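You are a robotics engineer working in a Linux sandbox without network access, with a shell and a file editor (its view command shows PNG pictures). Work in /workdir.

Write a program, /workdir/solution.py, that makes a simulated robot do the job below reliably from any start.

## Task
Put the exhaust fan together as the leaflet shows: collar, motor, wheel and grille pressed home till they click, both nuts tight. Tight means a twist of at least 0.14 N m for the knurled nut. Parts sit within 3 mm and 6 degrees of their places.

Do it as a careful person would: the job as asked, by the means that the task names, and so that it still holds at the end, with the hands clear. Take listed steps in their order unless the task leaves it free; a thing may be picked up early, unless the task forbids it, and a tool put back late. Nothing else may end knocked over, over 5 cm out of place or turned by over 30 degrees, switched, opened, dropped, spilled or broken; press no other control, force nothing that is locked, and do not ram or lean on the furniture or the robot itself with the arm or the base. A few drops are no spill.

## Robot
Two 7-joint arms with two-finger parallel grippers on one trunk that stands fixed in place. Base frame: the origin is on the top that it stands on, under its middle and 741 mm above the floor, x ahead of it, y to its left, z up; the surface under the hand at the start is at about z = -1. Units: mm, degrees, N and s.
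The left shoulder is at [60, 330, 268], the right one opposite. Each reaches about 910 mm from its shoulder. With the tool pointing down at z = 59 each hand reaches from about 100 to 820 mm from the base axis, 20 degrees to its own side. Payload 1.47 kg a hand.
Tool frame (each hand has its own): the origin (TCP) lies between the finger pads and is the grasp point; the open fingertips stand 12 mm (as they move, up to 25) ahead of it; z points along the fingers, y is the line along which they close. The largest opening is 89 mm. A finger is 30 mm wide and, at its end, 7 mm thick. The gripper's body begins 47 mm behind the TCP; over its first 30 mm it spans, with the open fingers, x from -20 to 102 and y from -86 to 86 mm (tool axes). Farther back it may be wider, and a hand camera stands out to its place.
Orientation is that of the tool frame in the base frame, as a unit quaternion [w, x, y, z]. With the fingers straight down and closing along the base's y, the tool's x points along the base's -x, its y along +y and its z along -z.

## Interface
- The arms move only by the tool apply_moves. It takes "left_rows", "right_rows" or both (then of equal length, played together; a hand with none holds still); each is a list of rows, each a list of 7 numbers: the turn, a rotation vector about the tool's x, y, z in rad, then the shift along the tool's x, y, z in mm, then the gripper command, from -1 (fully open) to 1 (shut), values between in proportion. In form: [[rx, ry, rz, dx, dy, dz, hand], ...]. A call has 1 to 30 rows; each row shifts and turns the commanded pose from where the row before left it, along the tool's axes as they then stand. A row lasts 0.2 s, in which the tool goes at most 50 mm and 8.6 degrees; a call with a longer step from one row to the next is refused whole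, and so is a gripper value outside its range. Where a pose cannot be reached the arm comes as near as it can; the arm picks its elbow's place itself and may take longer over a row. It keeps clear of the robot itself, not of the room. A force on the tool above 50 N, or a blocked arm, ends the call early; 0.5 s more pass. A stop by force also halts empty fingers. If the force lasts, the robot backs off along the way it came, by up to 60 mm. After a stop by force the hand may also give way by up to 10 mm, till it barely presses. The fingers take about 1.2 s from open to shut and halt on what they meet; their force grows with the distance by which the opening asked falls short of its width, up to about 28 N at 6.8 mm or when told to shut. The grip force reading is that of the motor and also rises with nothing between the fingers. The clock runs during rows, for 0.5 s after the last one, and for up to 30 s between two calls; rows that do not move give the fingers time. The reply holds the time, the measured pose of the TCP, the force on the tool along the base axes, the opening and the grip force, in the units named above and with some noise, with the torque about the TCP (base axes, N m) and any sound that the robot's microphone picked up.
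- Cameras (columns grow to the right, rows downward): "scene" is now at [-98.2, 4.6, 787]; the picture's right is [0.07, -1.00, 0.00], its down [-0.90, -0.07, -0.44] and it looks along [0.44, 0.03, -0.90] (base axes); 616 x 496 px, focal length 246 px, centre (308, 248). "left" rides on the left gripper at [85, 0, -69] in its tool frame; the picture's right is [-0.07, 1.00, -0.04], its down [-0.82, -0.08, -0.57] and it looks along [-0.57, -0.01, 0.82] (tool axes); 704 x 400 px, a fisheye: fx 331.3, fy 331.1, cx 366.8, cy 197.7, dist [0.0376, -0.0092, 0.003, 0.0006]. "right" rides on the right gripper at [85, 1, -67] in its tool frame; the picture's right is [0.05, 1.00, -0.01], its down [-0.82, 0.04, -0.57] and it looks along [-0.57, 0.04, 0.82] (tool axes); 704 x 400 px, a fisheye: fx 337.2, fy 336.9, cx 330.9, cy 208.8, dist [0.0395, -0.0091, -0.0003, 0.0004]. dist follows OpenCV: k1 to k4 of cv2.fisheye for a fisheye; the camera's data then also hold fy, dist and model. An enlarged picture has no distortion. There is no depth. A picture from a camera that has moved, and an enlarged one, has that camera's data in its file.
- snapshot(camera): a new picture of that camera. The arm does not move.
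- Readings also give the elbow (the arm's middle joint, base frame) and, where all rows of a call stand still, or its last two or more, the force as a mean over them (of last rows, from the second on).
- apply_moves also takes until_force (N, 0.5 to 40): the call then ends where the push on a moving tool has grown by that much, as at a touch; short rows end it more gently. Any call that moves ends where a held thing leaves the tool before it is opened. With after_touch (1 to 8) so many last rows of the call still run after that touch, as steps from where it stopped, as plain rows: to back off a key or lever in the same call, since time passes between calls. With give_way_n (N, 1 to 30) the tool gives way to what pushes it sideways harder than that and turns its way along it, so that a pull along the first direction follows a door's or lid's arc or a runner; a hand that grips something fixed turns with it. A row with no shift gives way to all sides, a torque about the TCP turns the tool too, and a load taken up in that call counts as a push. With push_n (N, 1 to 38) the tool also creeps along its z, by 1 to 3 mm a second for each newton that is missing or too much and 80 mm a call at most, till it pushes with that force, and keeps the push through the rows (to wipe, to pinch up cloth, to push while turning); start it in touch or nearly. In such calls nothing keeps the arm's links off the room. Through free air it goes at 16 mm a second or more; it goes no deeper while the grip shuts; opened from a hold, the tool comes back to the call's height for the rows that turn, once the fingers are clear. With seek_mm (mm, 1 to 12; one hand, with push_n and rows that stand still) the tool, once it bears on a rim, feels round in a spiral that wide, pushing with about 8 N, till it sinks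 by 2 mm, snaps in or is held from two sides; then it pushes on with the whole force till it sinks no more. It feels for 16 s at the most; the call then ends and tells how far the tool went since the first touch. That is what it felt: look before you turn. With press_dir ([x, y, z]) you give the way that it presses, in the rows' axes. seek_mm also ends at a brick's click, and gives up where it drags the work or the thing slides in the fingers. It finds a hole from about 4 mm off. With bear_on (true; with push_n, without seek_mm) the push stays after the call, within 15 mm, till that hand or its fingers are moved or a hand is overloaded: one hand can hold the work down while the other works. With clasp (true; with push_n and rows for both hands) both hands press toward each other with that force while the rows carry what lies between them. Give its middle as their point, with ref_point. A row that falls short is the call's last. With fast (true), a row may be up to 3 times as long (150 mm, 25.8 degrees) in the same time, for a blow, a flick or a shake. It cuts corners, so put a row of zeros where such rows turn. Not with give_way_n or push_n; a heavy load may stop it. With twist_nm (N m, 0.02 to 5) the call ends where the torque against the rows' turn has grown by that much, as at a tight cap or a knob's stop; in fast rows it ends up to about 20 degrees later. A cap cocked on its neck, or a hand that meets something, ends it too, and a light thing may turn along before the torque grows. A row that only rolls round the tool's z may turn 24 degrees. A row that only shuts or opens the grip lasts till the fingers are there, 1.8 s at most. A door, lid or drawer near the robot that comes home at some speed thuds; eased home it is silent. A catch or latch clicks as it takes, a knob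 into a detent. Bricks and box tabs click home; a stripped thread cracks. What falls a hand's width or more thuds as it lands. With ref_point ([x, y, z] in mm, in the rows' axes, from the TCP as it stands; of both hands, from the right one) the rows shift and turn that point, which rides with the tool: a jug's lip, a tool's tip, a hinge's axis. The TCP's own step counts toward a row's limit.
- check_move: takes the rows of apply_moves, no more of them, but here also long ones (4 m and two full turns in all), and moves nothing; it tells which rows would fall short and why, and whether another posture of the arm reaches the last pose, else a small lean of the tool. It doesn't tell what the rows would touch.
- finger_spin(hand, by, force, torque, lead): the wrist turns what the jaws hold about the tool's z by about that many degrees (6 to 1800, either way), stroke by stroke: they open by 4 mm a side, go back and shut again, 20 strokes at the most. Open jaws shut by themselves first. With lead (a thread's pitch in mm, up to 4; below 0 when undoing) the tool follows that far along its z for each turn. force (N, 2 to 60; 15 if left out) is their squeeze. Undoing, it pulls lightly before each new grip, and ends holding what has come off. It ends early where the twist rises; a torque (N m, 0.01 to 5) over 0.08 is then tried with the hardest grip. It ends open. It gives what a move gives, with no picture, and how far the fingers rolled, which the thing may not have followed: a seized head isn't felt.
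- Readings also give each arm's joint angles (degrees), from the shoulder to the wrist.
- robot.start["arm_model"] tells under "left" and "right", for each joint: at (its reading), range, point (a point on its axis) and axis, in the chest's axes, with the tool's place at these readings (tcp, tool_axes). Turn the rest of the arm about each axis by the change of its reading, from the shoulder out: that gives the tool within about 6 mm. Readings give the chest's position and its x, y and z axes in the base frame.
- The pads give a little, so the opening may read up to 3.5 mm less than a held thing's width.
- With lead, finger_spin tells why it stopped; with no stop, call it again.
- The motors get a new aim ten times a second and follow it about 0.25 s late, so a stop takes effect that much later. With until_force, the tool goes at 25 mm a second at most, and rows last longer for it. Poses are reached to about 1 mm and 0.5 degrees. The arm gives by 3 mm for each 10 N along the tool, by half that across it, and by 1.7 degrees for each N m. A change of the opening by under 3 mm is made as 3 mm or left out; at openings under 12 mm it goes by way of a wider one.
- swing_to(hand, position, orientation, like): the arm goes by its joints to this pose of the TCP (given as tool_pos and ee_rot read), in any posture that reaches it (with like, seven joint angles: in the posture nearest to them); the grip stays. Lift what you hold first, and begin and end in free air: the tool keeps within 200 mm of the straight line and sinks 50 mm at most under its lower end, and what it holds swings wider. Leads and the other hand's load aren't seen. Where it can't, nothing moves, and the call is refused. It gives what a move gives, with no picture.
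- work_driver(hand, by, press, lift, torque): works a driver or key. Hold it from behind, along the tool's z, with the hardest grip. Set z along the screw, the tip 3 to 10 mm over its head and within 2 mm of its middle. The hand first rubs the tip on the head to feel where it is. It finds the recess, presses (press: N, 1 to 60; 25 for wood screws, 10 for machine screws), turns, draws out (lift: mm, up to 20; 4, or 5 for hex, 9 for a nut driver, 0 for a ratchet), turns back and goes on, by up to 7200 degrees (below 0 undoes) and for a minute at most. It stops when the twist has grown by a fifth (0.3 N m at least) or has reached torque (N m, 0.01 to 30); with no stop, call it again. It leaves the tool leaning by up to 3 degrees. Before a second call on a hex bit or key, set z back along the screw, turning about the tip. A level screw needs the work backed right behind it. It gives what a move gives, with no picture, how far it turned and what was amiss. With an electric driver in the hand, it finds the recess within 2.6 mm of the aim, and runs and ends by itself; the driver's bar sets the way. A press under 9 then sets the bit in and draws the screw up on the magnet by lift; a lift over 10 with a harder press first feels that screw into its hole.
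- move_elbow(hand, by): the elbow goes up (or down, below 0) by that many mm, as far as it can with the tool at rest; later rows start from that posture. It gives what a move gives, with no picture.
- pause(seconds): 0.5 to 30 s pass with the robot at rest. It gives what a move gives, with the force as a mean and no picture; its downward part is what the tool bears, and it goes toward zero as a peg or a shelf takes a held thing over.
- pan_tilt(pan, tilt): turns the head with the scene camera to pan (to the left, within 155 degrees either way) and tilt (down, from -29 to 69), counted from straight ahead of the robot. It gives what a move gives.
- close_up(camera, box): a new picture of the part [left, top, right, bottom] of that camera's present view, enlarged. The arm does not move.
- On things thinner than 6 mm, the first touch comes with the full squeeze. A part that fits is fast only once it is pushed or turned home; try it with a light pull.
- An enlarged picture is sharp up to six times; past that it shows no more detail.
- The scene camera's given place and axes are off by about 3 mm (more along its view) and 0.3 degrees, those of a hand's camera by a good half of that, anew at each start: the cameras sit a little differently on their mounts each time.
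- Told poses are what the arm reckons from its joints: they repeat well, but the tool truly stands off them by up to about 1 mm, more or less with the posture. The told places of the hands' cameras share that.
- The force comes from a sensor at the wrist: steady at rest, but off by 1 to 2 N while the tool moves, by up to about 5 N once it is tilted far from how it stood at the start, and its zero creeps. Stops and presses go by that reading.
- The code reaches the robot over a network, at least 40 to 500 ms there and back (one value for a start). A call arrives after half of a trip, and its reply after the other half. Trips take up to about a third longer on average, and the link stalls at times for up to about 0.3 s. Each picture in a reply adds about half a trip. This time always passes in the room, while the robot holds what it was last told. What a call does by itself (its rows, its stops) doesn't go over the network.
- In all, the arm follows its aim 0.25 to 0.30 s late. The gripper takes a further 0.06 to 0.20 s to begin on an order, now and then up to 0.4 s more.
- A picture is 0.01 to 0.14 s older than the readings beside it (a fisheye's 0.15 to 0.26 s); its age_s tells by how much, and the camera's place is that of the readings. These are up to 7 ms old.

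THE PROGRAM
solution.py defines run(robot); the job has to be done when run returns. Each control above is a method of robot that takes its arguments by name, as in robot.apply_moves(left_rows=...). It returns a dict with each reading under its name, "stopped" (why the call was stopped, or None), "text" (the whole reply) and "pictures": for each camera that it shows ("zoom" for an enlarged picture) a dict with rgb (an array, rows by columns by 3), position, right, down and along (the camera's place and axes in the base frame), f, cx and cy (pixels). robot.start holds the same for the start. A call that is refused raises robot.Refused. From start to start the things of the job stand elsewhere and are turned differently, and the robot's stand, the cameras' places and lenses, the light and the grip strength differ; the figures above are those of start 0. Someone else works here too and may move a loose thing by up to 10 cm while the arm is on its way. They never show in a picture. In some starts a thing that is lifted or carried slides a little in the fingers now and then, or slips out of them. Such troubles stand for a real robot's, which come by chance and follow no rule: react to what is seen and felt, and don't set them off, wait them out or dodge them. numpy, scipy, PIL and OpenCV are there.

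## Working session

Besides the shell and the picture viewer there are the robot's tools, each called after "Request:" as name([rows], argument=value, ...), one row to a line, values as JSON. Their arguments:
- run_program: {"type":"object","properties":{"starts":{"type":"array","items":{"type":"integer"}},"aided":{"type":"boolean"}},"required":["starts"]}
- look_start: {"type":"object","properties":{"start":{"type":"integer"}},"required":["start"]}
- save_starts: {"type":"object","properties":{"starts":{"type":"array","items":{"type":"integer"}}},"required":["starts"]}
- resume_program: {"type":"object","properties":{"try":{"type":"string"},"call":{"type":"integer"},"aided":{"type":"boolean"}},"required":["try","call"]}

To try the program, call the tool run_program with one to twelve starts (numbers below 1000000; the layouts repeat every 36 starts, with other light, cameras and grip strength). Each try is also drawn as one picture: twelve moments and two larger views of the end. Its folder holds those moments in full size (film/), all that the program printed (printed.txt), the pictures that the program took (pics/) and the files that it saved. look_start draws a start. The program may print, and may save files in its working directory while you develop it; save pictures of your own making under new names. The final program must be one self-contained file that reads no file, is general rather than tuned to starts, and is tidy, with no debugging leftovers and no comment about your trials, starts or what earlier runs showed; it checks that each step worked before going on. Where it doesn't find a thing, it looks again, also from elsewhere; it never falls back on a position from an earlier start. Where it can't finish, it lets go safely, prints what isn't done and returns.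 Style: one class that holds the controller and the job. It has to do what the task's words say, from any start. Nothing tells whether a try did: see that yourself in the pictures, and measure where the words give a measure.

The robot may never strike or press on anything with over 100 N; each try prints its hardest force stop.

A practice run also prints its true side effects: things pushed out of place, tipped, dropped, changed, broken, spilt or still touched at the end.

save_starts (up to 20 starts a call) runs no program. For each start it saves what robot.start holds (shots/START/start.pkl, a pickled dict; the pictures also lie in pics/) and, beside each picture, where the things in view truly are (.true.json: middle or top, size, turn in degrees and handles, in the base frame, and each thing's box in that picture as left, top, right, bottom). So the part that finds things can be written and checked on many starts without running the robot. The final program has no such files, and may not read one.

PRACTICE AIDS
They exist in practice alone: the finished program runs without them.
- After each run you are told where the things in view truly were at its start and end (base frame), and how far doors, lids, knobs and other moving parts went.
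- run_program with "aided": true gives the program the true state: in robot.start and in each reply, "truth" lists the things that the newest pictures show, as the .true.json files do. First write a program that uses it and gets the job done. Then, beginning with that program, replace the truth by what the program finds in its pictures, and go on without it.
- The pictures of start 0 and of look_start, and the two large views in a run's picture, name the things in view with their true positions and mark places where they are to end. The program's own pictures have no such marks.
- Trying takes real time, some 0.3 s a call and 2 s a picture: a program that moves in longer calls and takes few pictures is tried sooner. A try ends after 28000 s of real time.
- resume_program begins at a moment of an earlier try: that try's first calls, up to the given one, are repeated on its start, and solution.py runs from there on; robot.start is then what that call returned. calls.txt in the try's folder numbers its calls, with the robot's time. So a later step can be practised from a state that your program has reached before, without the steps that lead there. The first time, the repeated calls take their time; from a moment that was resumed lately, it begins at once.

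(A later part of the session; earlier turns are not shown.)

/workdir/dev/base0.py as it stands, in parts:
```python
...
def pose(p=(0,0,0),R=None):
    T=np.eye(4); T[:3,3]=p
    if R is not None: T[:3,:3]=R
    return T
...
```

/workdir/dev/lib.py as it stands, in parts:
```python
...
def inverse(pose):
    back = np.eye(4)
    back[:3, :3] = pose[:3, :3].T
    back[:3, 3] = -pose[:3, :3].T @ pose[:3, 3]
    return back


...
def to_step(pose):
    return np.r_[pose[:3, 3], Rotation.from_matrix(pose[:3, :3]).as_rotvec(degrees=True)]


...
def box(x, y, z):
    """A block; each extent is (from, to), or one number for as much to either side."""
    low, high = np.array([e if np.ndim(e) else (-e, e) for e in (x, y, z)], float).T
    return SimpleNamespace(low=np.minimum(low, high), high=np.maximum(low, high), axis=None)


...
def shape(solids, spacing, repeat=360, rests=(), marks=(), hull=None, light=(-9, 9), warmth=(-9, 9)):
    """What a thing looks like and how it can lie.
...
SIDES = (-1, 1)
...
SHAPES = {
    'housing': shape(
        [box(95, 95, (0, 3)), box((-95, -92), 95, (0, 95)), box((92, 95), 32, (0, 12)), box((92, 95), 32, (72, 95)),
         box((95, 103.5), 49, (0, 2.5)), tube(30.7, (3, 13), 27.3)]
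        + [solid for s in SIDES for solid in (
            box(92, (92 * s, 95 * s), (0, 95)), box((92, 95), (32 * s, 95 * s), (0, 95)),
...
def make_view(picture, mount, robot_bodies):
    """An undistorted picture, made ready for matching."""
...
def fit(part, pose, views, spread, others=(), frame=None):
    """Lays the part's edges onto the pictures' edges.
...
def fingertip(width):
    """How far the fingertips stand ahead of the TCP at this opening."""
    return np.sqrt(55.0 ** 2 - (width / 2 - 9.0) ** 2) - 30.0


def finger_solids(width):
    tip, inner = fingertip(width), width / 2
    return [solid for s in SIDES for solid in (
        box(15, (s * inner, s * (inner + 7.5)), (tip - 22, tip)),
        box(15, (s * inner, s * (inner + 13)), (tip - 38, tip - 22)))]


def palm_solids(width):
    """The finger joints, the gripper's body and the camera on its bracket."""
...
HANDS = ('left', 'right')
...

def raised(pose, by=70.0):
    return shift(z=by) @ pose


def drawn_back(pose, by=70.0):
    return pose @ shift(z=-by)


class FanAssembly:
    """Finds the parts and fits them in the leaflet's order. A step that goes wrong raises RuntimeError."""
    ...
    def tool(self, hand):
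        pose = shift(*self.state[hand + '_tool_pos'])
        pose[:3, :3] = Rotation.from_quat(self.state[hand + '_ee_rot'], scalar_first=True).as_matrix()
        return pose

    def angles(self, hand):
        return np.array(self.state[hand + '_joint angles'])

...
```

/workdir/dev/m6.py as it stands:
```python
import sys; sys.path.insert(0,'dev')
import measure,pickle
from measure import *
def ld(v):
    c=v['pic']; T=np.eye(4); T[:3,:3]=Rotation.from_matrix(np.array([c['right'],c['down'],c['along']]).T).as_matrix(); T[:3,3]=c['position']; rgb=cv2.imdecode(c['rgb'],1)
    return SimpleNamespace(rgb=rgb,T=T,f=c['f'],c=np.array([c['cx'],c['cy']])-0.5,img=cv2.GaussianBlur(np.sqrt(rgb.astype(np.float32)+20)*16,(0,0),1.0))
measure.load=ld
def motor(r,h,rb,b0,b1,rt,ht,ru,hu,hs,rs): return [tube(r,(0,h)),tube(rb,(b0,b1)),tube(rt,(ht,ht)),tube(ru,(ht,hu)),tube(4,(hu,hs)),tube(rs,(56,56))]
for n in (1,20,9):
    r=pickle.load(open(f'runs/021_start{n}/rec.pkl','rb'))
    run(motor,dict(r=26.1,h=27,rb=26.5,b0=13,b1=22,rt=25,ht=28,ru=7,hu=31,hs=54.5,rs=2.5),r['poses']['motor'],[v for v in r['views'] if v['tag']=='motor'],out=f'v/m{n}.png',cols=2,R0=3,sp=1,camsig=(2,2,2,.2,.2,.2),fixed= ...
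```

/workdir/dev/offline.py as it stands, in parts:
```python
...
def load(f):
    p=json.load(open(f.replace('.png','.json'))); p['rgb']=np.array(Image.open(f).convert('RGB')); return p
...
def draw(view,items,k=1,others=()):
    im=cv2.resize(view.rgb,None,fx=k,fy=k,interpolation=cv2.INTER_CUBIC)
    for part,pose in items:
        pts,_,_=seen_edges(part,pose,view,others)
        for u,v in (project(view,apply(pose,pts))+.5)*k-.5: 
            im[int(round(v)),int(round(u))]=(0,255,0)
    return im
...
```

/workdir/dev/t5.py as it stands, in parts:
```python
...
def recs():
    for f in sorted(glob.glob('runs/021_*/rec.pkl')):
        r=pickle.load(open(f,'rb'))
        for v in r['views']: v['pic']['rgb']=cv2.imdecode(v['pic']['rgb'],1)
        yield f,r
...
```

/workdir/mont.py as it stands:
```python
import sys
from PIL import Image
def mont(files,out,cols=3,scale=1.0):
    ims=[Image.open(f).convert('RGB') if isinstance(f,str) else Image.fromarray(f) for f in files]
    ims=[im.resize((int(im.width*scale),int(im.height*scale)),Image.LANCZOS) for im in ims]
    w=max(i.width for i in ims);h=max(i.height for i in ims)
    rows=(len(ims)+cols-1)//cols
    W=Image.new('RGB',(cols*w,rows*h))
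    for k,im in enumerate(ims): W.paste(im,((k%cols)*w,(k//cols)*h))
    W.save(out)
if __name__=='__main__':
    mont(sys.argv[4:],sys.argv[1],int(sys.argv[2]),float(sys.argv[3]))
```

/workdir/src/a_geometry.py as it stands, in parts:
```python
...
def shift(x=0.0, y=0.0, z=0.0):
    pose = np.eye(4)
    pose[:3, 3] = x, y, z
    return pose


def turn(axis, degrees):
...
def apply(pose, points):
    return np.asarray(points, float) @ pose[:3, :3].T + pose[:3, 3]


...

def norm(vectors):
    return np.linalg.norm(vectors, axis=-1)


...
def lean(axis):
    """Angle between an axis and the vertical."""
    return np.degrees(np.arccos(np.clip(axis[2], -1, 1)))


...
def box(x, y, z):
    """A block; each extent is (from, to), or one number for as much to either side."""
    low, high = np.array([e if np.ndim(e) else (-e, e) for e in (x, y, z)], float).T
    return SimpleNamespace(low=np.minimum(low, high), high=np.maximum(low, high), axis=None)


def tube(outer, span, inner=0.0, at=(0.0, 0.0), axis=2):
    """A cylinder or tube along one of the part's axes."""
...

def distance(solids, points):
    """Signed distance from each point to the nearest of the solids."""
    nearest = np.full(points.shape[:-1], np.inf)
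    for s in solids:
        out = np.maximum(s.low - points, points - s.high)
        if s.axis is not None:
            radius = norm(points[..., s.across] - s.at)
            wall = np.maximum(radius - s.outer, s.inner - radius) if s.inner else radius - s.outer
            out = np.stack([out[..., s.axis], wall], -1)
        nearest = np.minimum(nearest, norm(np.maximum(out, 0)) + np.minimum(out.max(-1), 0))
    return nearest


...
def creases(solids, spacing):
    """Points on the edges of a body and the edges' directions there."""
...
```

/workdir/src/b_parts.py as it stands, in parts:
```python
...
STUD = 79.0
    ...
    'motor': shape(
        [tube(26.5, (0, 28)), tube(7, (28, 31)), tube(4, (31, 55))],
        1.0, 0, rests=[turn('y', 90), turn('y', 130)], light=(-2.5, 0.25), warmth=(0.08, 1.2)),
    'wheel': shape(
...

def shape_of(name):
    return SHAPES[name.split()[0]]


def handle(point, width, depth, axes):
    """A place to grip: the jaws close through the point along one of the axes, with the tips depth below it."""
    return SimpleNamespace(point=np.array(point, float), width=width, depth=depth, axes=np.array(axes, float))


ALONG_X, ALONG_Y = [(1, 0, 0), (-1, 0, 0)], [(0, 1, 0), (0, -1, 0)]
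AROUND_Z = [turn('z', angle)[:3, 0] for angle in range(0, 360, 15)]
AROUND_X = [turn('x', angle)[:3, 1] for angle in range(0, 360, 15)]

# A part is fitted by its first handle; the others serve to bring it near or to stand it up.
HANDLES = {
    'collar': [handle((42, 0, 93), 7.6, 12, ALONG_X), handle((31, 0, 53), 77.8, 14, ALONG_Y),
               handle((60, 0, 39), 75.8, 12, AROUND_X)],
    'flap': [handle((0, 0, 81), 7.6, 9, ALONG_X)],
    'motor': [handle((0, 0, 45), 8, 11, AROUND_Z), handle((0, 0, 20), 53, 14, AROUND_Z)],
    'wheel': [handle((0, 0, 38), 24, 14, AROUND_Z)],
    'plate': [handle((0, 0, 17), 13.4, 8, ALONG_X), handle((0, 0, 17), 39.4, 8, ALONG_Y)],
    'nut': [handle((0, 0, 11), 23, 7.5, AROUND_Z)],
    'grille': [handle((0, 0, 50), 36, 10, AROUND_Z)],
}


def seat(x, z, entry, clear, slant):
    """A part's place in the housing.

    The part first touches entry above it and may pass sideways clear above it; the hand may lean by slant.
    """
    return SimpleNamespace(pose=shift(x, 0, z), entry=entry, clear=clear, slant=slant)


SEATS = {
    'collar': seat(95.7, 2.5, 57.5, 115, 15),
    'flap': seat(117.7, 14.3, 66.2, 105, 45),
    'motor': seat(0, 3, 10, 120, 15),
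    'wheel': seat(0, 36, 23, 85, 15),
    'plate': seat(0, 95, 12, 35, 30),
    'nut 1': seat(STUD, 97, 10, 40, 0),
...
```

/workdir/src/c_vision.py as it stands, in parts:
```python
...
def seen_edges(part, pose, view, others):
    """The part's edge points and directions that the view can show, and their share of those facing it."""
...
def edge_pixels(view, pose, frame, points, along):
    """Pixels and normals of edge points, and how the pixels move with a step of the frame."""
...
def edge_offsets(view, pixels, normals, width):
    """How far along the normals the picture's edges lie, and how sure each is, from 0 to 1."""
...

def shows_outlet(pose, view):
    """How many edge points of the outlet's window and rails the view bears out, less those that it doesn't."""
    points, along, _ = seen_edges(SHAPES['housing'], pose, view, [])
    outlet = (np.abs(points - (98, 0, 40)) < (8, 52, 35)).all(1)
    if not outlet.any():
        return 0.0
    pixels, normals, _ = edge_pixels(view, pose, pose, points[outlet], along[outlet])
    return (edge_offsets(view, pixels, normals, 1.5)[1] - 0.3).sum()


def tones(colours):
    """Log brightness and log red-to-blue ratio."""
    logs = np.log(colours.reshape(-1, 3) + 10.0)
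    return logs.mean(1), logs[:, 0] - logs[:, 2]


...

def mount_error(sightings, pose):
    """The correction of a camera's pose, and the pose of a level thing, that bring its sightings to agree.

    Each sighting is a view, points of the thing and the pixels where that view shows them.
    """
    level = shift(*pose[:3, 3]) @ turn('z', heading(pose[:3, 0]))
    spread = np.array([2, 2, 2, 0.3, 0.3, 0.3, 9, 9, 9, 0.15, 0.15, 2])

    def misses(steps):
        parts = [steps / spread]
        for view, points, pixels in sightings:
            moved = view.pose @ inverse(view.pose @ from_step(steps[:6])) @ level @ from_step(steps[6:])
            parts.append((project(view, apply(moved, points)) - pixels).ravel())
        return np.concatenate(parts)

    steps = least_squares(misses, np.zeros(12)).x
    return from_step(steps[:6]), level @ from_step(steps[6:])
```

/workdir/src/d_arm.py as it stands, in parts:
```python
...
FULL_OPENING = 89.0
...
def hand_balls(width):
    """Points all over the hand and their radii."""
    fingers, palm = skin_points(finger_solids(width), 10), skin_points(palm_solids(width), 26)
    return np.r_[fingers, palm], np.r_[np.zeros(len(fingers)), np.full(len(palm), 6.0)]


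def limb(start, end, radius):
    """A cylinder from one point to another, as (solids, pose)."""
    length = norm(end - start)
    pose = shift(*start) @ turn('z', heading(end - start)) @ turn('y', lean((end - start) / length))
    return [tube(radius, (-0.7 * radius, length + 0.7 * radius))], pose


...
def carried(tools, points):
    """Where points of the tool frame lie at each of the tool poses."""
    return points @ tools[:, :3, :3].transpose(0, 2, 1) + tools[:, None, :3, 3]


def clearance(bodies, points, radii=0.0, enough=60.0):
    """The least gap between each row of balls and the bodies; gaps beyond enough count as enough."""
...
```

View /workdir/v/a.png

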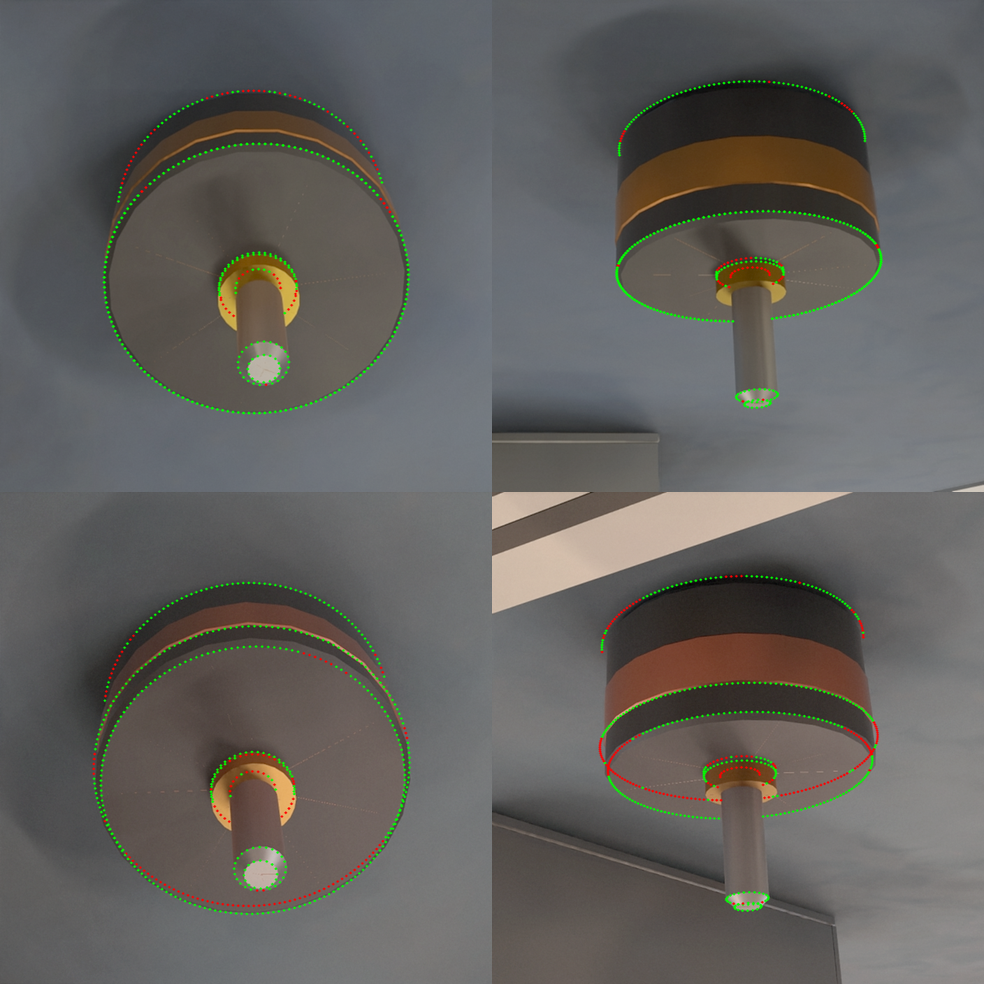

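```bash
cd /workdir && sed -i "s/dict(r=26.1.*rs=2.5)/dict(r=26.4,h=29,rb=26.8,b0=14,b1=24,rt=25.5,ht=30,ru=7,hu=33,hs=54.5,rs=2.5)/; s/R0=3/R0=2/; s/fixed=('rb',)/fixed=()/" dev/m6.py; python3 dev/m6.py;  python3 mont.py v/a.png 1 1 v/m1.png v/m9.png
cat > dev/t6.py <<'E'
from dev.t5 import *
from dev.t3 import pin
def fingers(hx=15,t=6,dt=0,L=38,di=0,w=88.9):
    tip=fingertip(w)+dt
    return shape([box(hx,(s*(w/2+di),s*(w/2+t)),(tip-L,tip)) for s in SIDES],1.0)
if __name__=='__main__':
  ims=[]
  for f,r in recs():
    for v in r['views']:
        if v['tag']!='fingers': continue
        view=make_view(v['pic'],np.eye(4),[]); F=fingers()
        g=fit(F,v['tool'],[view],(2,2,2,.15,.15,.15),frame=view.pose)
        print(f,g.score,to_step(inverse(v['tool'])@g.pose))
        view.rgb=((view.rgb/255)**.5*255).astype(np.uint8)
        im=draw(view,[(F,g.pose)],k=2); ims.append(im[490:1030])
  Image.fromarray(np.vstack([ims[1],ims[4]])).save('v/b.png')
E
python3 -m dev.t6
```

```text
{'r': 26.97, 'h': 28.89, 'rb': 26.8, 'b0': 14.0, 'b1': 24.0, 'rt': 25.96, 'ht': 29.78, 'ru': 7.04, 'hu': 33.8, 'hs': 54.46, 'rs': 2.51}
pose [-0.07 -0.26 -0.32  0.08  0.06  0.  ] mount [-1.01  0.13 -1.29  0.2   0.02  0.02] maxview [0.05 0.1  0.1  0.01 0.01 0.  ]
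[(0.8, 0.09), (0.83, 0.12)]
{'r': 27.65, 'h': 29.78, 'rb': 28.06, 'b0': 13.4, 'b1': 23.96, 'rt': 27.66, 'ht': 29.78, 'ru': 7.14, 'hu': 30.62, 'hs': 55.96, 'rs': 4.06}
pose [ 0.79 -1.02 -0.42 -0.26 -0.24  0.01] mount [-1.31  0.16 -2.34  0.43  0.21  0.1 ] maxview [0.02 0.07 0.1  0.02 0.01 0.01]
[(0.78, 0.09), (0.81, 0.1)]
{'r': 25.62, 'h': 30.3, 'rb': 26.83, 'b0': 13.53, 'b1': 23.64, 'rt': 25.6, 'ht': 30.29, 'ru': 6.95, 'hu': 34.26, 'hs': 54.49, 'rs': 2.49}
pose [ 0.19  0.22  0.29  0.07  0.08 -0.  ] mount [ 0.82  0.95  2.48  0.04  0.03 -0.03] maxview [0.04 0.02 0.03 0.   0.   0.  ]
[(0.82, 0.08), (0.85, 0.07)]
runs/021_start1/rec.pkl 0.45448186656592976 [-0.76  0.66 -2.03  0.07  0.01 -0.08]
runs/021_start1/rec.pkl 0.40522923820604956 [-1.12  1.73 -0.58  0.1  -0.01 -0.  ]
runs/021_start10/rec.pkl 0.45722759414485104 [ 0.07 -0.73 -2.64  0.    0.02  0.03]
runs/021_start10/rec.pkl 0.47813987601167607 [ 1.52  0.8  -3.86  0.05 -0.   -0.1 ]
runs/021_start20/rec.pkl 0.4796178546781382 [ 0.78  1.3  -4.31 -0.   -0.03 -0.01]
runs/021_start20/rec.pkl 0.4658265294735228 [ 1.34 -1.42 -2.35 -0.14 -0.02  0.08]
runs/021_start9/rec.pkl 0.4509361680287177 [ 1.12 -0.32 -4.73 -0.08  0.02  0.05]
runs/021_start9/rec.pkl 0.4743596274931702 [ 1.1  -1.56 -2.05  0.09  0.02 -0.07]
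```

View /workdir/v/b.png

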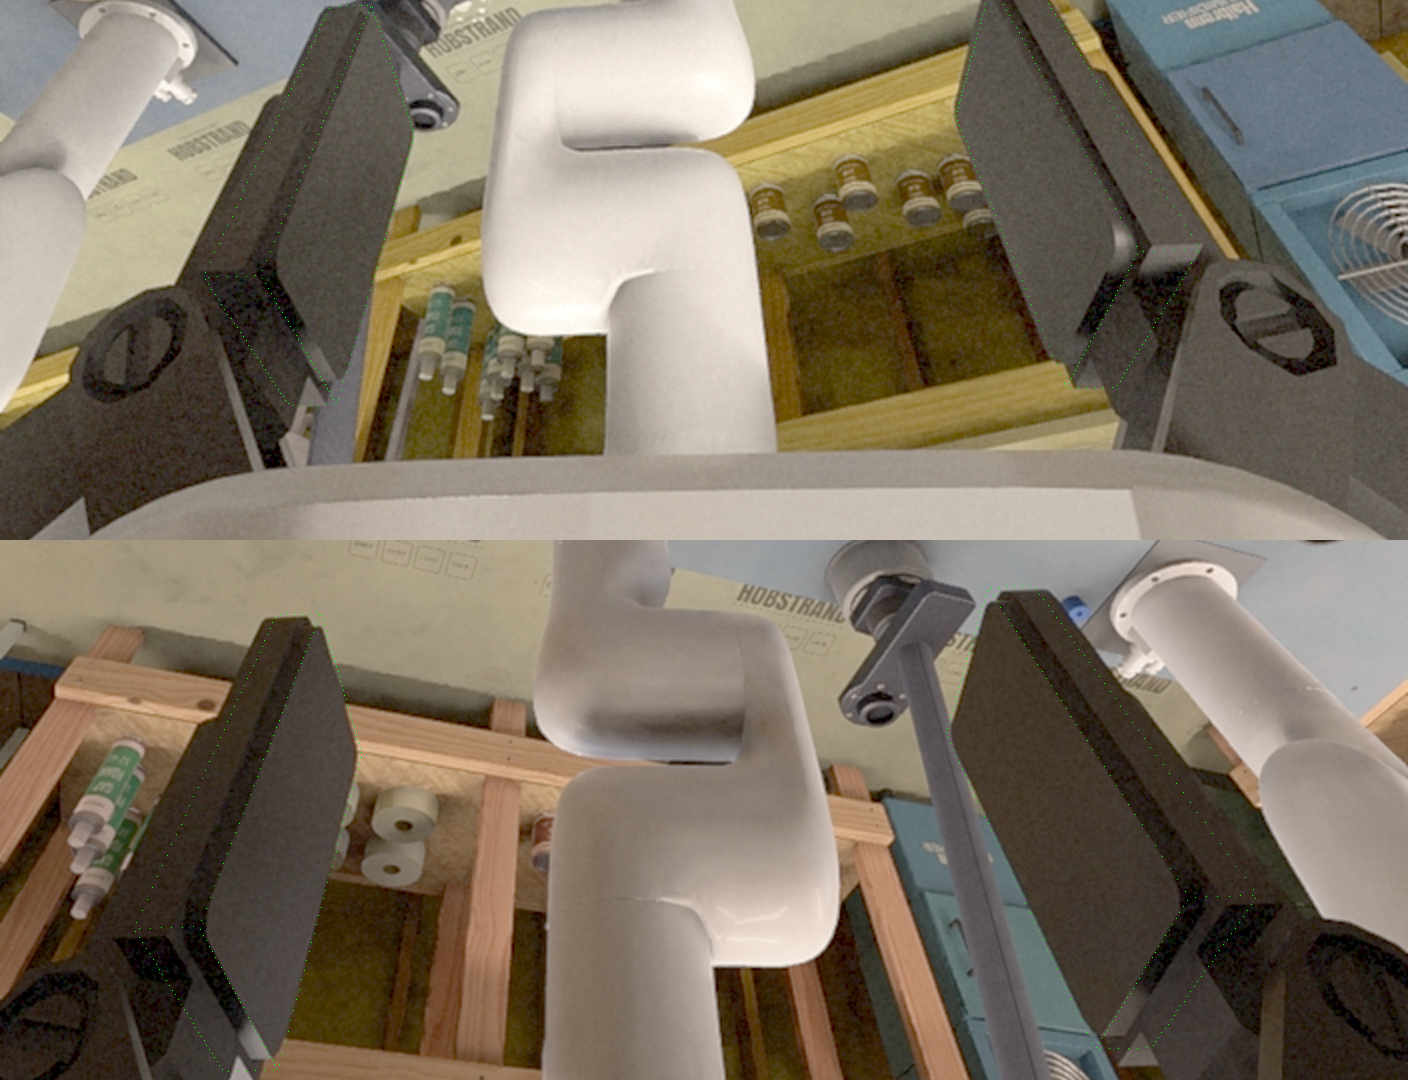

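```bash
cd /workdir && cat > dev/t6.py <<'E'
from dev.t5 import *
from dev.t3 import pin
def fingers(far=-15,near=15,inner=44.45,outer=50.5,tip=12,dz=0):
    return shape([line for s in SIDES for line in (
        box((far,far),(inner*s,inner*s),(tip-34,tip-3)),box((far+3,near-4),(inner*s,inner*s),(tip,tip)),
        box((near,near),((inner+2)*s,outer*s),(tip+dz,tip+dz)),box((near,near),(outer*s,outer*s),(tip-17,tip)))],.5)
V=[(make_view(v['pic'],np.eye(4),[]),v['tool']) for f,r in recs() for v in r['views'] if v['tag']=='fingers']
def go(V,**k):
    F=fingers(**k); G=[(fit(F,t,[v],(2.5,2.5,2.5,.15,.15,.15),frame=v.pose),t) for v,t in V]
    return np.array([np.r_[g.score,to_step(inverse(t)@g.pose)] for g,t in G])
if __name__=='__main__':
    k=dict(far=-14.5,near=15.5,inner=44.45,outer=50.5,tip=9.2,dz=0)
    best=go(V,**k)[:,0].mean(); print(best)
    for d in (.5,.25,.12):
        for n in ('far','outer','dz','near'):
            for s in (d,-d):
                while True:
                    k2={**k,n:k[n]+s}; b=go(V,**k2)[:,0].mean()
                    if b<=best: break
                    best,k=b,k2
        print(best,k)
    print(go(V,**k))
    S=[]
    for f in glob.glob('shots/*/start.pkl'):
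        st=pickle.load(open(f,'rb')); j=FanAssembly(SimpleNamespace(start=st))
        for h in HANDS: S.append(go([(make_view(pin(st['pictures'][h],size=(700,400),c=(350,60)),np.eye(4),[]),j.tool(h))],**k)[0])
    S=np.array(S)
    for A in (S[::2],S[1::2]): A=A[A[:,0]>.7]; print(len(A),A.mean(0),np.median(A,0),A.std(0),np.abs(A).max(0))
E
time python3 -m dev.t6
```

```text
0.6992932195349912
0.8325122556724502 {'far': -16.0, 'near': 15.5, 'inner': 44.45, 'outer': 50.5, 'tip': 9.2, 'dz': 0.5}
0.8330722237010115 {'far': -16.25, 'near': 15.5, 'inner': 44.45, 'outer': 50.5, 'tip': 9.2, 'dz': 0.5}
0.8378443863455514 {'far': -16.25, 'near': 15.38, 'inner': 44.45, 'outer': 50.62, 'tip': 9.2, 'dz': 0.5}
[[ 0.89  0.82  0.72  2.05  0.05  0.01 -0.04]
 [ 0.78 -0.63  1.52  3.53 -0.03  0.03  0.  ]
 [ 0.8   1.53 -0.77  1.27  0.06 -0.   -0.01]
 [ 0.89  3.02  0.83  0.13  0.08  0.01 -0.08]
 [ 0.87  2.55  1.24 -2.14  0.01 -0.   -0.02]
 [ 0.84  0.84 -1.25  1.53  0.04  0.01 -0.02]
 [ 0.83  2.81 -0.37 -0.78  0.03  0.01 -0.01]
 [ 0.79  2.59 -1.51  2.01  0.04  0.02 -0.04]]
42 [0.83 1.75 0.01 0.21 0.02 0.   0.  ] [ 0.84  1.67 -0.1   0.75  0.02  0.01 -0.  ] [0.04 1.31 1.1  1.99 0.05 0.01 0.04] [0.91 4.8  2.47 4.43 0.1  0.03 0.08]
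42 [ 0.84  2.07 -0.08  0.91 -0.    0.01 -0.  ] [ 0.85  1.99  0.02  0.96 -0.01  0.01 -0.  ] [0.05 1.27 1.1  1.62 0.05 0.01 0.04] [0.91 5.31 2.63 4.99 0.13 0.03 0.07]
real	0m22.485s
user	0m41.147s
sys	0m1.137s
```

```bash
cd /workdir && cat > dev/t7.py <<'E'
from dev.t6 import *
F=fingers(far=-14.35,near=17.3,outer=50.6,tip=9.8,dz=.5)
for f,r in recs():
    for h in HANDS:
        v=[v for v in r['views'] if v['tag']=='fingers' and v['hand']==h][0]; view=make_view(v['pic'],np.eye(4),[])
        g=fit(F,v['tool'],[view],(2.5,2.5,2.5,.15,.15,.15),frame=view.pose)
        trim=inverse(view.pose)@v['tool']@inverse(g.pose)@view.pose
        v=[v for v in r['views'] if v['tag']=='housing' and v['hand']==h][0]; out=[]
        for t in (np.eye(4),trim):
            view=make_view(v['pic'],t,[(finger_solids(89)+palm_solids(89)[:2]+palm_solids(89)[4:],v['tool'])])
            g=fit(SHAPES['housing'],r['poses']['housing'],[view],(4,4,4,.3,.3,2)); out+=[g.pose[:3,3]-r['poses']['housing'][:3,3]]
        print(f[5:17],h,*out,g.score)
E
python3 -m dev.t7
```

```text
021_start1/r left [-1.91  0.53 -0.81] [-0.94 -0.16  0.63] 0.7788859959266545
021_start1/r right [-8.43 -4.7  -2.42] [-8.5  -1.75  0.51] 0.7785747116676999
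021_start10/ left [-0.2   0.61  0.83] [-0.95 -0.15  1.51] 0.7531699005125805
021_start10/ right [0.51 1.38 0.86] [-0.35  0.48  0.39] 0.8095981235786699
021_start20/ left [-0.36 -1.24  3.25] [ 0.42 -0.12  0.52] 0.79178962384091
021_start20/ right [-2.48 -0.06  0.55] [-0.74 -0.14  1.48] 0.7804793493918005
021_start9/r left [ 0.92 -1.16  2.63] [ 0.01 -0.63  1.26] 0.8109739780552445
021_start9/r right [0.34 0.35 0.33] [ 0.45 -1.44  1.75] 0.7956563092499643
```

```bash
cd /workdir && cp -r src v/src_ctx2
python3 - <<'E'
import re
s=open('src/a_geometry.py').read()
s=s.replace('''    return SimpleNamespace(low=np.minimum(low, high), high=np.maximum(low, high), axis=None)
''','''    return SimpleNamespace(low=np.minimum(low, high), high=np.maximum(low, high), axis=None)
''')
s=s.replace('''def distance(solids, points):''','''def moved(solid, offset):
    twin = SimpleNamespace(**{**vars(solid), 'low': solid.low + offset, 'high': solid.high + offset})
    if solid.axis is not None:
        twin.at = solid.at + offset[solid.across]
    return twin


def distance(solids, points):''')
s=s.replace('''def norm(vectors):''','''def raised(pose, by=70.0):
    return shift(z=by) @ pose


def drawn_back(pose, by=70.0):
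    return pose @ shift(z=-by)


def norm(vectors):''')
open('src/a_geometry.py','w').write(s)

s=open('src/b_parts.py').read()
s=s.replace('''        [tube(26.5, (0, 28)), tube(7, (28, 31)), tube(4, (31, 55))],
        1.0, 0, rests=[turn('y', 90), turn('y', 130)], light=(-2.5, 0.25), warmth=(0.08, 1.2)),''','''        [tube(26.5, (0, 29)), tube(7, (30, 34)), tube(4, (34, 54.5))],
        1.0, 0, rests=[turn('y', 90), turn('y', 131)],
        marks=[tube(radius, (z, z)) for radius, z in ((26.8, 13.6), (26.8, 23.7), (25.6, 30), (2.5, 56))],
        light=(-2.5, 0.25), warmth=(0.08, 1.2)),''')
s=s[:s.index('def shape_of(name):')]+'''def shape_of(name):
    return SHAPES[name.split()[0]]


@functools.cache
def assembly(fitted):
    """The housing with the parts that are in it, each given as (name, place)."""
    housing = SHAPES['housing']
    added = [moved(solid, np.array(place)) for name, place in fitted for solid in shape_of(name).solids]
    return shape(housing.solids + added, housing.spacing, light=housing.light, warmth=housing.warmth)


def likenesses(part, step):
    """The turns that leave a part looking the same."""
    return np.array([turn('z', angle) for angle in range(0, 360, part.repeat or step)])


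def seat(places, entry, loose, clear, top, clicks=False):
    """Where a part goes in the housing.

    Counted up from its place, it enters its guide at entry, comes to rest by itself at loose and may pass
    sideways at clear. top is its spot to press on.
    """
    return SimpleNamespace(places=places, entry=entry, loose=loose, clear=clear, top=top, clicks=clicks)


NUT_SEAT = seat([(STUD * s, 0, 97) for s in SIDES], 10, 6, 40, (0, 0, 17))
SEATS = {
    'collar': seat([(95.7, 0, 2.5)], 57.5, 3, 115, (11, 0, 78), clicks=True),
    'flap': seat([(117.7, 0, 14.3)], 66, 0, 105, (0, 0, 88)),
    'motor': seat([(0, 0, 3.3)], 10, 2, 120, (0, 0, 56), clicks=True),
    'wheel': seat([(0, 0, 38)], 21, 2, 85, (0, 0, 46), clicks=True),
    'plate': seat([(0, 0, 95)], 12, 0, 35, (0, 0, 23)),
    'nut 1': NUT_SEAT,
    'nut 2': NUT_SEAT,
    'grille': seat([(0, 0, 89.5)], 7.5, 1.5, 50, (0, 0, 56), clicks=True),
}


def handle(point, width, axis='z', angles=(0,)):
    """A place to grip: the jaws close through the point, along the part's y turned by one of the angles."""
    return SimpleNamespace(frames=[shift(*point) @ turn(axis, angle) for angle in angles], width=width)


# The first handle of a part holds it best.
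HANDLES = {
    'collar': [handle((42, 0, 93), 7.6, angles=(90, 270)), handle((31, 0, 56), 77.8, angles=(0, 180)),
               handle((60, 0, 39), 75.8, 'x', range(0, 360, 45))],
    'flap': [handle((0, 0, 81), 7.6, angles=(90,)), handle((0, 0, 80), 31.6)],
    'motor': [handle((0, 0, 48), 8), handle((0, 0, 20), 53)],
    'wheel': [handle((0, 0, 38), 24)],
    'plate': [handle((0, 0, 17.5), 13.4, angles=(90,)), handle((0, 0, 17.5), 39.4)],
    'nut': [handle((0, 0, 11), 23)],
    'grille': [handle((0, 0, 48.5), 36, angles=range(0, 90, 15))],
}
'''
open('src/b_parts.py','w').write(s)

s=open('src/c_vision.py').read()
a=s.index('def shows_outlet'); b=s.index('def tones')
s=s[:a]+'''def evidence(part, pose, views, others):
    """How many of the part's edge points the views bear out, less a share of those that they don't."""
    total = 0.0
    for view in views:
        points, along, _ = seen_edges(part, pose, view, others)
        if len(points):
            pixels, normals, _ = edge_pixels(view, pose, pose, points, along)
            total += (edge_offsets(view, pixels, normals, 1.5)[1] - 0.3).sum()
    return total


'''+s[b:]
s=s[:s.index('\n\ndef mount_error')]
open('src/c_vision.py','w').write(s)

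s=open('src/d_arm.py').read()
s=s.replace('''def limb(start, end, radius):''','''# The outline of the open fingers, as a hand's camera sees it.
FINGER_OUTLINE = shape([line for s in SIDES for line in (
    box((-14.35, -14.35), (44.45 * s, 44.45 * s), (-23.6, 7.4)), box((-11.4, 13.3), (44.45 * s, 44.45 * s), (10.4, 10.4)),
    box((17.3, 17.3), (46.5 * s, 50.6 * s), (10.9, 10.9)), box((17.3, 17.3), (50.6 * s, 50.6 * s), (-6.6, 10.4)))], 0.5)

# Where a handle may lie on the pads, as (off their middle, behind their tips), the firmest first.
PAD_SPOTS = [(0, 14), (0, 11), (5, 11), (-5, 11), (0, 8), (6, 8), (-6, 8), (6, 5.5), (-6, 5.5), (10, 7), (-10, 7),
             (10, 4), (-10, 4), (13, 5), (-13, 5), (13, 2.5), (-13, 2.5)]
STEEPEST = 64


@functools.cache
def grips(name):
    """The ways to grip a part, leaving out those that differ by a likeness; each with its tool poses in the part's frame."""
    found, part = [], [(shape_of(name).hull, np.eye(4))]
    for number, place in enumerate(HANDLES[name.split()[0]]):
        opening = min(round(place.width + 14), FULL_OPENING)
        balls, radii = hand_balls(opening)
        pads = creases(finger_solids(place.width + 5), 3)[0]
        for frame, pitch in itertools.product(place.frames, range(0, 360, 15)):
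            tools = np.array([frame @ turn('y', pitch) @ shift(x, 0, z - fingertip(place.width)) for x, z in PAD_SPOTS])
            free = clearance(part, carried(tools, np.r_[balls, pads]), np.r_[radii, np.zeros(len(pads))], 3.0) > 1.9
            if free.any():
                found.append(SimpleNamespace(tools=tools[free], costs=0.5 * number + (np.flatnonzero(free) / 12) ** 3,
                                             width=place.width, opening=opening))
    return found


def holds(name, pose):
    """The ways to grip a part from above where it lies, with the fingers clear of what it lies on."""
    part, found = shape_of(name), []
    floor = apply(pose, part.points)[:, 2].min()
    for (kind, grip), twin in itertools.product(enumerate(grips(name)), likenesses(part, 15)):
        first = pose @ twin @ grip.tools[0]
        if lean(-first[:3, 2]) < STEEPEST and (abs(first[2, 1]) < 0.14 or part.repeat and abs(first[2, 1]) < 0.6):
            for spot in np.flatnonzero(lowest_tips(pose @ twin @ grip.tools, grip.width) > floor + 1.5)[:1]:
                found.append(SimpleNamespace(name=name, kind=(kind, spot), tool=twin @ grip.tools[spot], width=grip.width,
                                             opening=grip.opening, cost=grip.costs[spot], pose=pose))
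    return found


def lowest_tips(tools, width):
    corners = np.array([(15 * a, (width / 2 + 10) * b, fingertip(width)) for a in SIDES for b in SIDES])
    return carried(tools, corners)[..., 2].min(1)


def limb(start, end, radius):''')
open('src/d_arm.py','w').write(s)
E
cat > dev/t2.py <<'E'
from dev.offline import *
for n in HANDLES:
    t=time.time(); g=grips(n); print(n,len(g),round(time.time()-t,1))
    for i,r in enumerate(SHAPES[n].rests):
        H=holds(n,r); D={}
        for h in H: D.setdefault((h.width,round(lean(-(r@h.tool)[:3,2])),round(lean(-h.tool[:3,2]))),PAD_SPOTS[int(round(((g[h.kind[0]].costs[h.kind[1]]-.5*[x.width for x in HANDLES[n]].index(h.width))**(1/3))*12))])
        print('  rest',i,len(H),' '.join(f'{k[0]:.0f}/{k[1]}>{k[2]}:{abs(v[0])},{v[1]}' for k,v in sorted(D.items()) if k[2]<95))
E
python3 -m dev.t2
```

```text
collar 142 1.3
  rest 0 40 8/0>0:0,11 8/15>15:0,8 8/30>30:6,8 8/45>45:6,8 8/60>60:6,8 76/15>15:5,11 76/30>30:5,11 76/45>45:5,11 76/60>60:5,11 78/0>0:10,4 78/15>15:0,8 78/30>30:10,7 78/45>45:5,11 78/60>60:5,11
  rest 1 82 76/0>90:0,14 76/15>75:0,11 76/15>79:5,11 76/15>90:5,11 76/30>60:5,11 76/30>69:6,8 76/30>90:6,8 76/45>45:5,11 76/45>60:6,8 76/45>90:6,8 76/60>30:5,11 76/60>52:6,8 76/60>90:6,8 78/0>90:10,7 78/15>75:0,8 78/30>60:5,11 78/45>45:5,11 78/60>30:13,5
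  rest 2 2 78/60>30:10,7
  rest 3 16 76/60>90:0,14 78/60>90:10,7
  rest 4 18 8/6>90:10,7 8/16>75:5,11 8/31>60:6,8 8/45>45:6,8 8/60>30:6,8 76/6>90:10,7 76/21>90:5,11 76/36>90:6,8 76/51>90:6,8
  rest 5 18 8/6>90:10,7 8/16>75:5,11 8/31>60:6,8 8/45>45:6,8 8/60>30:6,8 76/6>90:10,7 76/21>90:5,11 76/36>90:6,8 76/51>90:6,8
flap 32 0.1
  rest 0 36 8/0>0:0,8 8/15>15:6,8 8/30>30:6,5.5 8/45>45:6,5.5 8/60>60:6,5.5 32/0>0:0,8 32/15>15:6,5.5 32/30>30:10,7 32/45>45:10,7 32/60>60:10,7
  rest 1 12 32/3>90:13,2.5 32/42>45:13,2.5 32/57>30:13,2.5
motor 39 0.1
  rest 0 432 8/0>0:0,11 8/15>15:0,8 8/30>30:0,8 8/45>45:6,8 8/60>60:6,8 53/0>0:0,14 53/15>15:0,14 53/30>30:0,11 53/45>45:0,11 53/60>60:0,11
  rest 1 30 8/0>90:5,11 8/15>75:5,11 8/30>60:6,8 8/45>45:6,8 8/60>30:0,8 53/0>90:0,14 53/15>75:0,14 53/30>60:0,14 53/45>45:0,14 53/60>30:0,14
  rest 2 16 53/41>90:0,14 53/56>75:0,14
wheel 9 0.1
  rest 0 216 24/0>0:0,14 24/15>15:0,14 24/30>30:0,14 24/45>45:5,11 24/60>60:10,7
  rest 1 6 24/30>60:10,7 24/45>45:5,11 24/60>30:0,14
  rest 2 0 
plate 20 0.1
  rest 0 32 13/0>0:0,8 13/15>15:6,5.5 13/30>30:6,5.5 13/45>45:10,7 13/60>60:10,7 39/0>0:0,8 39/15>15:6,5.5 39/30>30:10,7 39/45>45:10,7 39/60>60:10,7
nut 24 0.0
  rest 0 216 23/0>0:0,8 23/15>15:6,5.5 23/30>30:6,5.5 23/45>45:10,7 23/60>60:10,7
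  rest 1 18 23/0>90:0,8 23/15>75:6,5.5 23/30>60:6,5.5 23/45>45:10,7 23/60>30:10,7
grille 49 0.4
  rest 0 172 36/0>0:0,8 36/15>15:6,5.5 36/30>30:10,7 36/45>45:13,5 36/60>60:10,7
```

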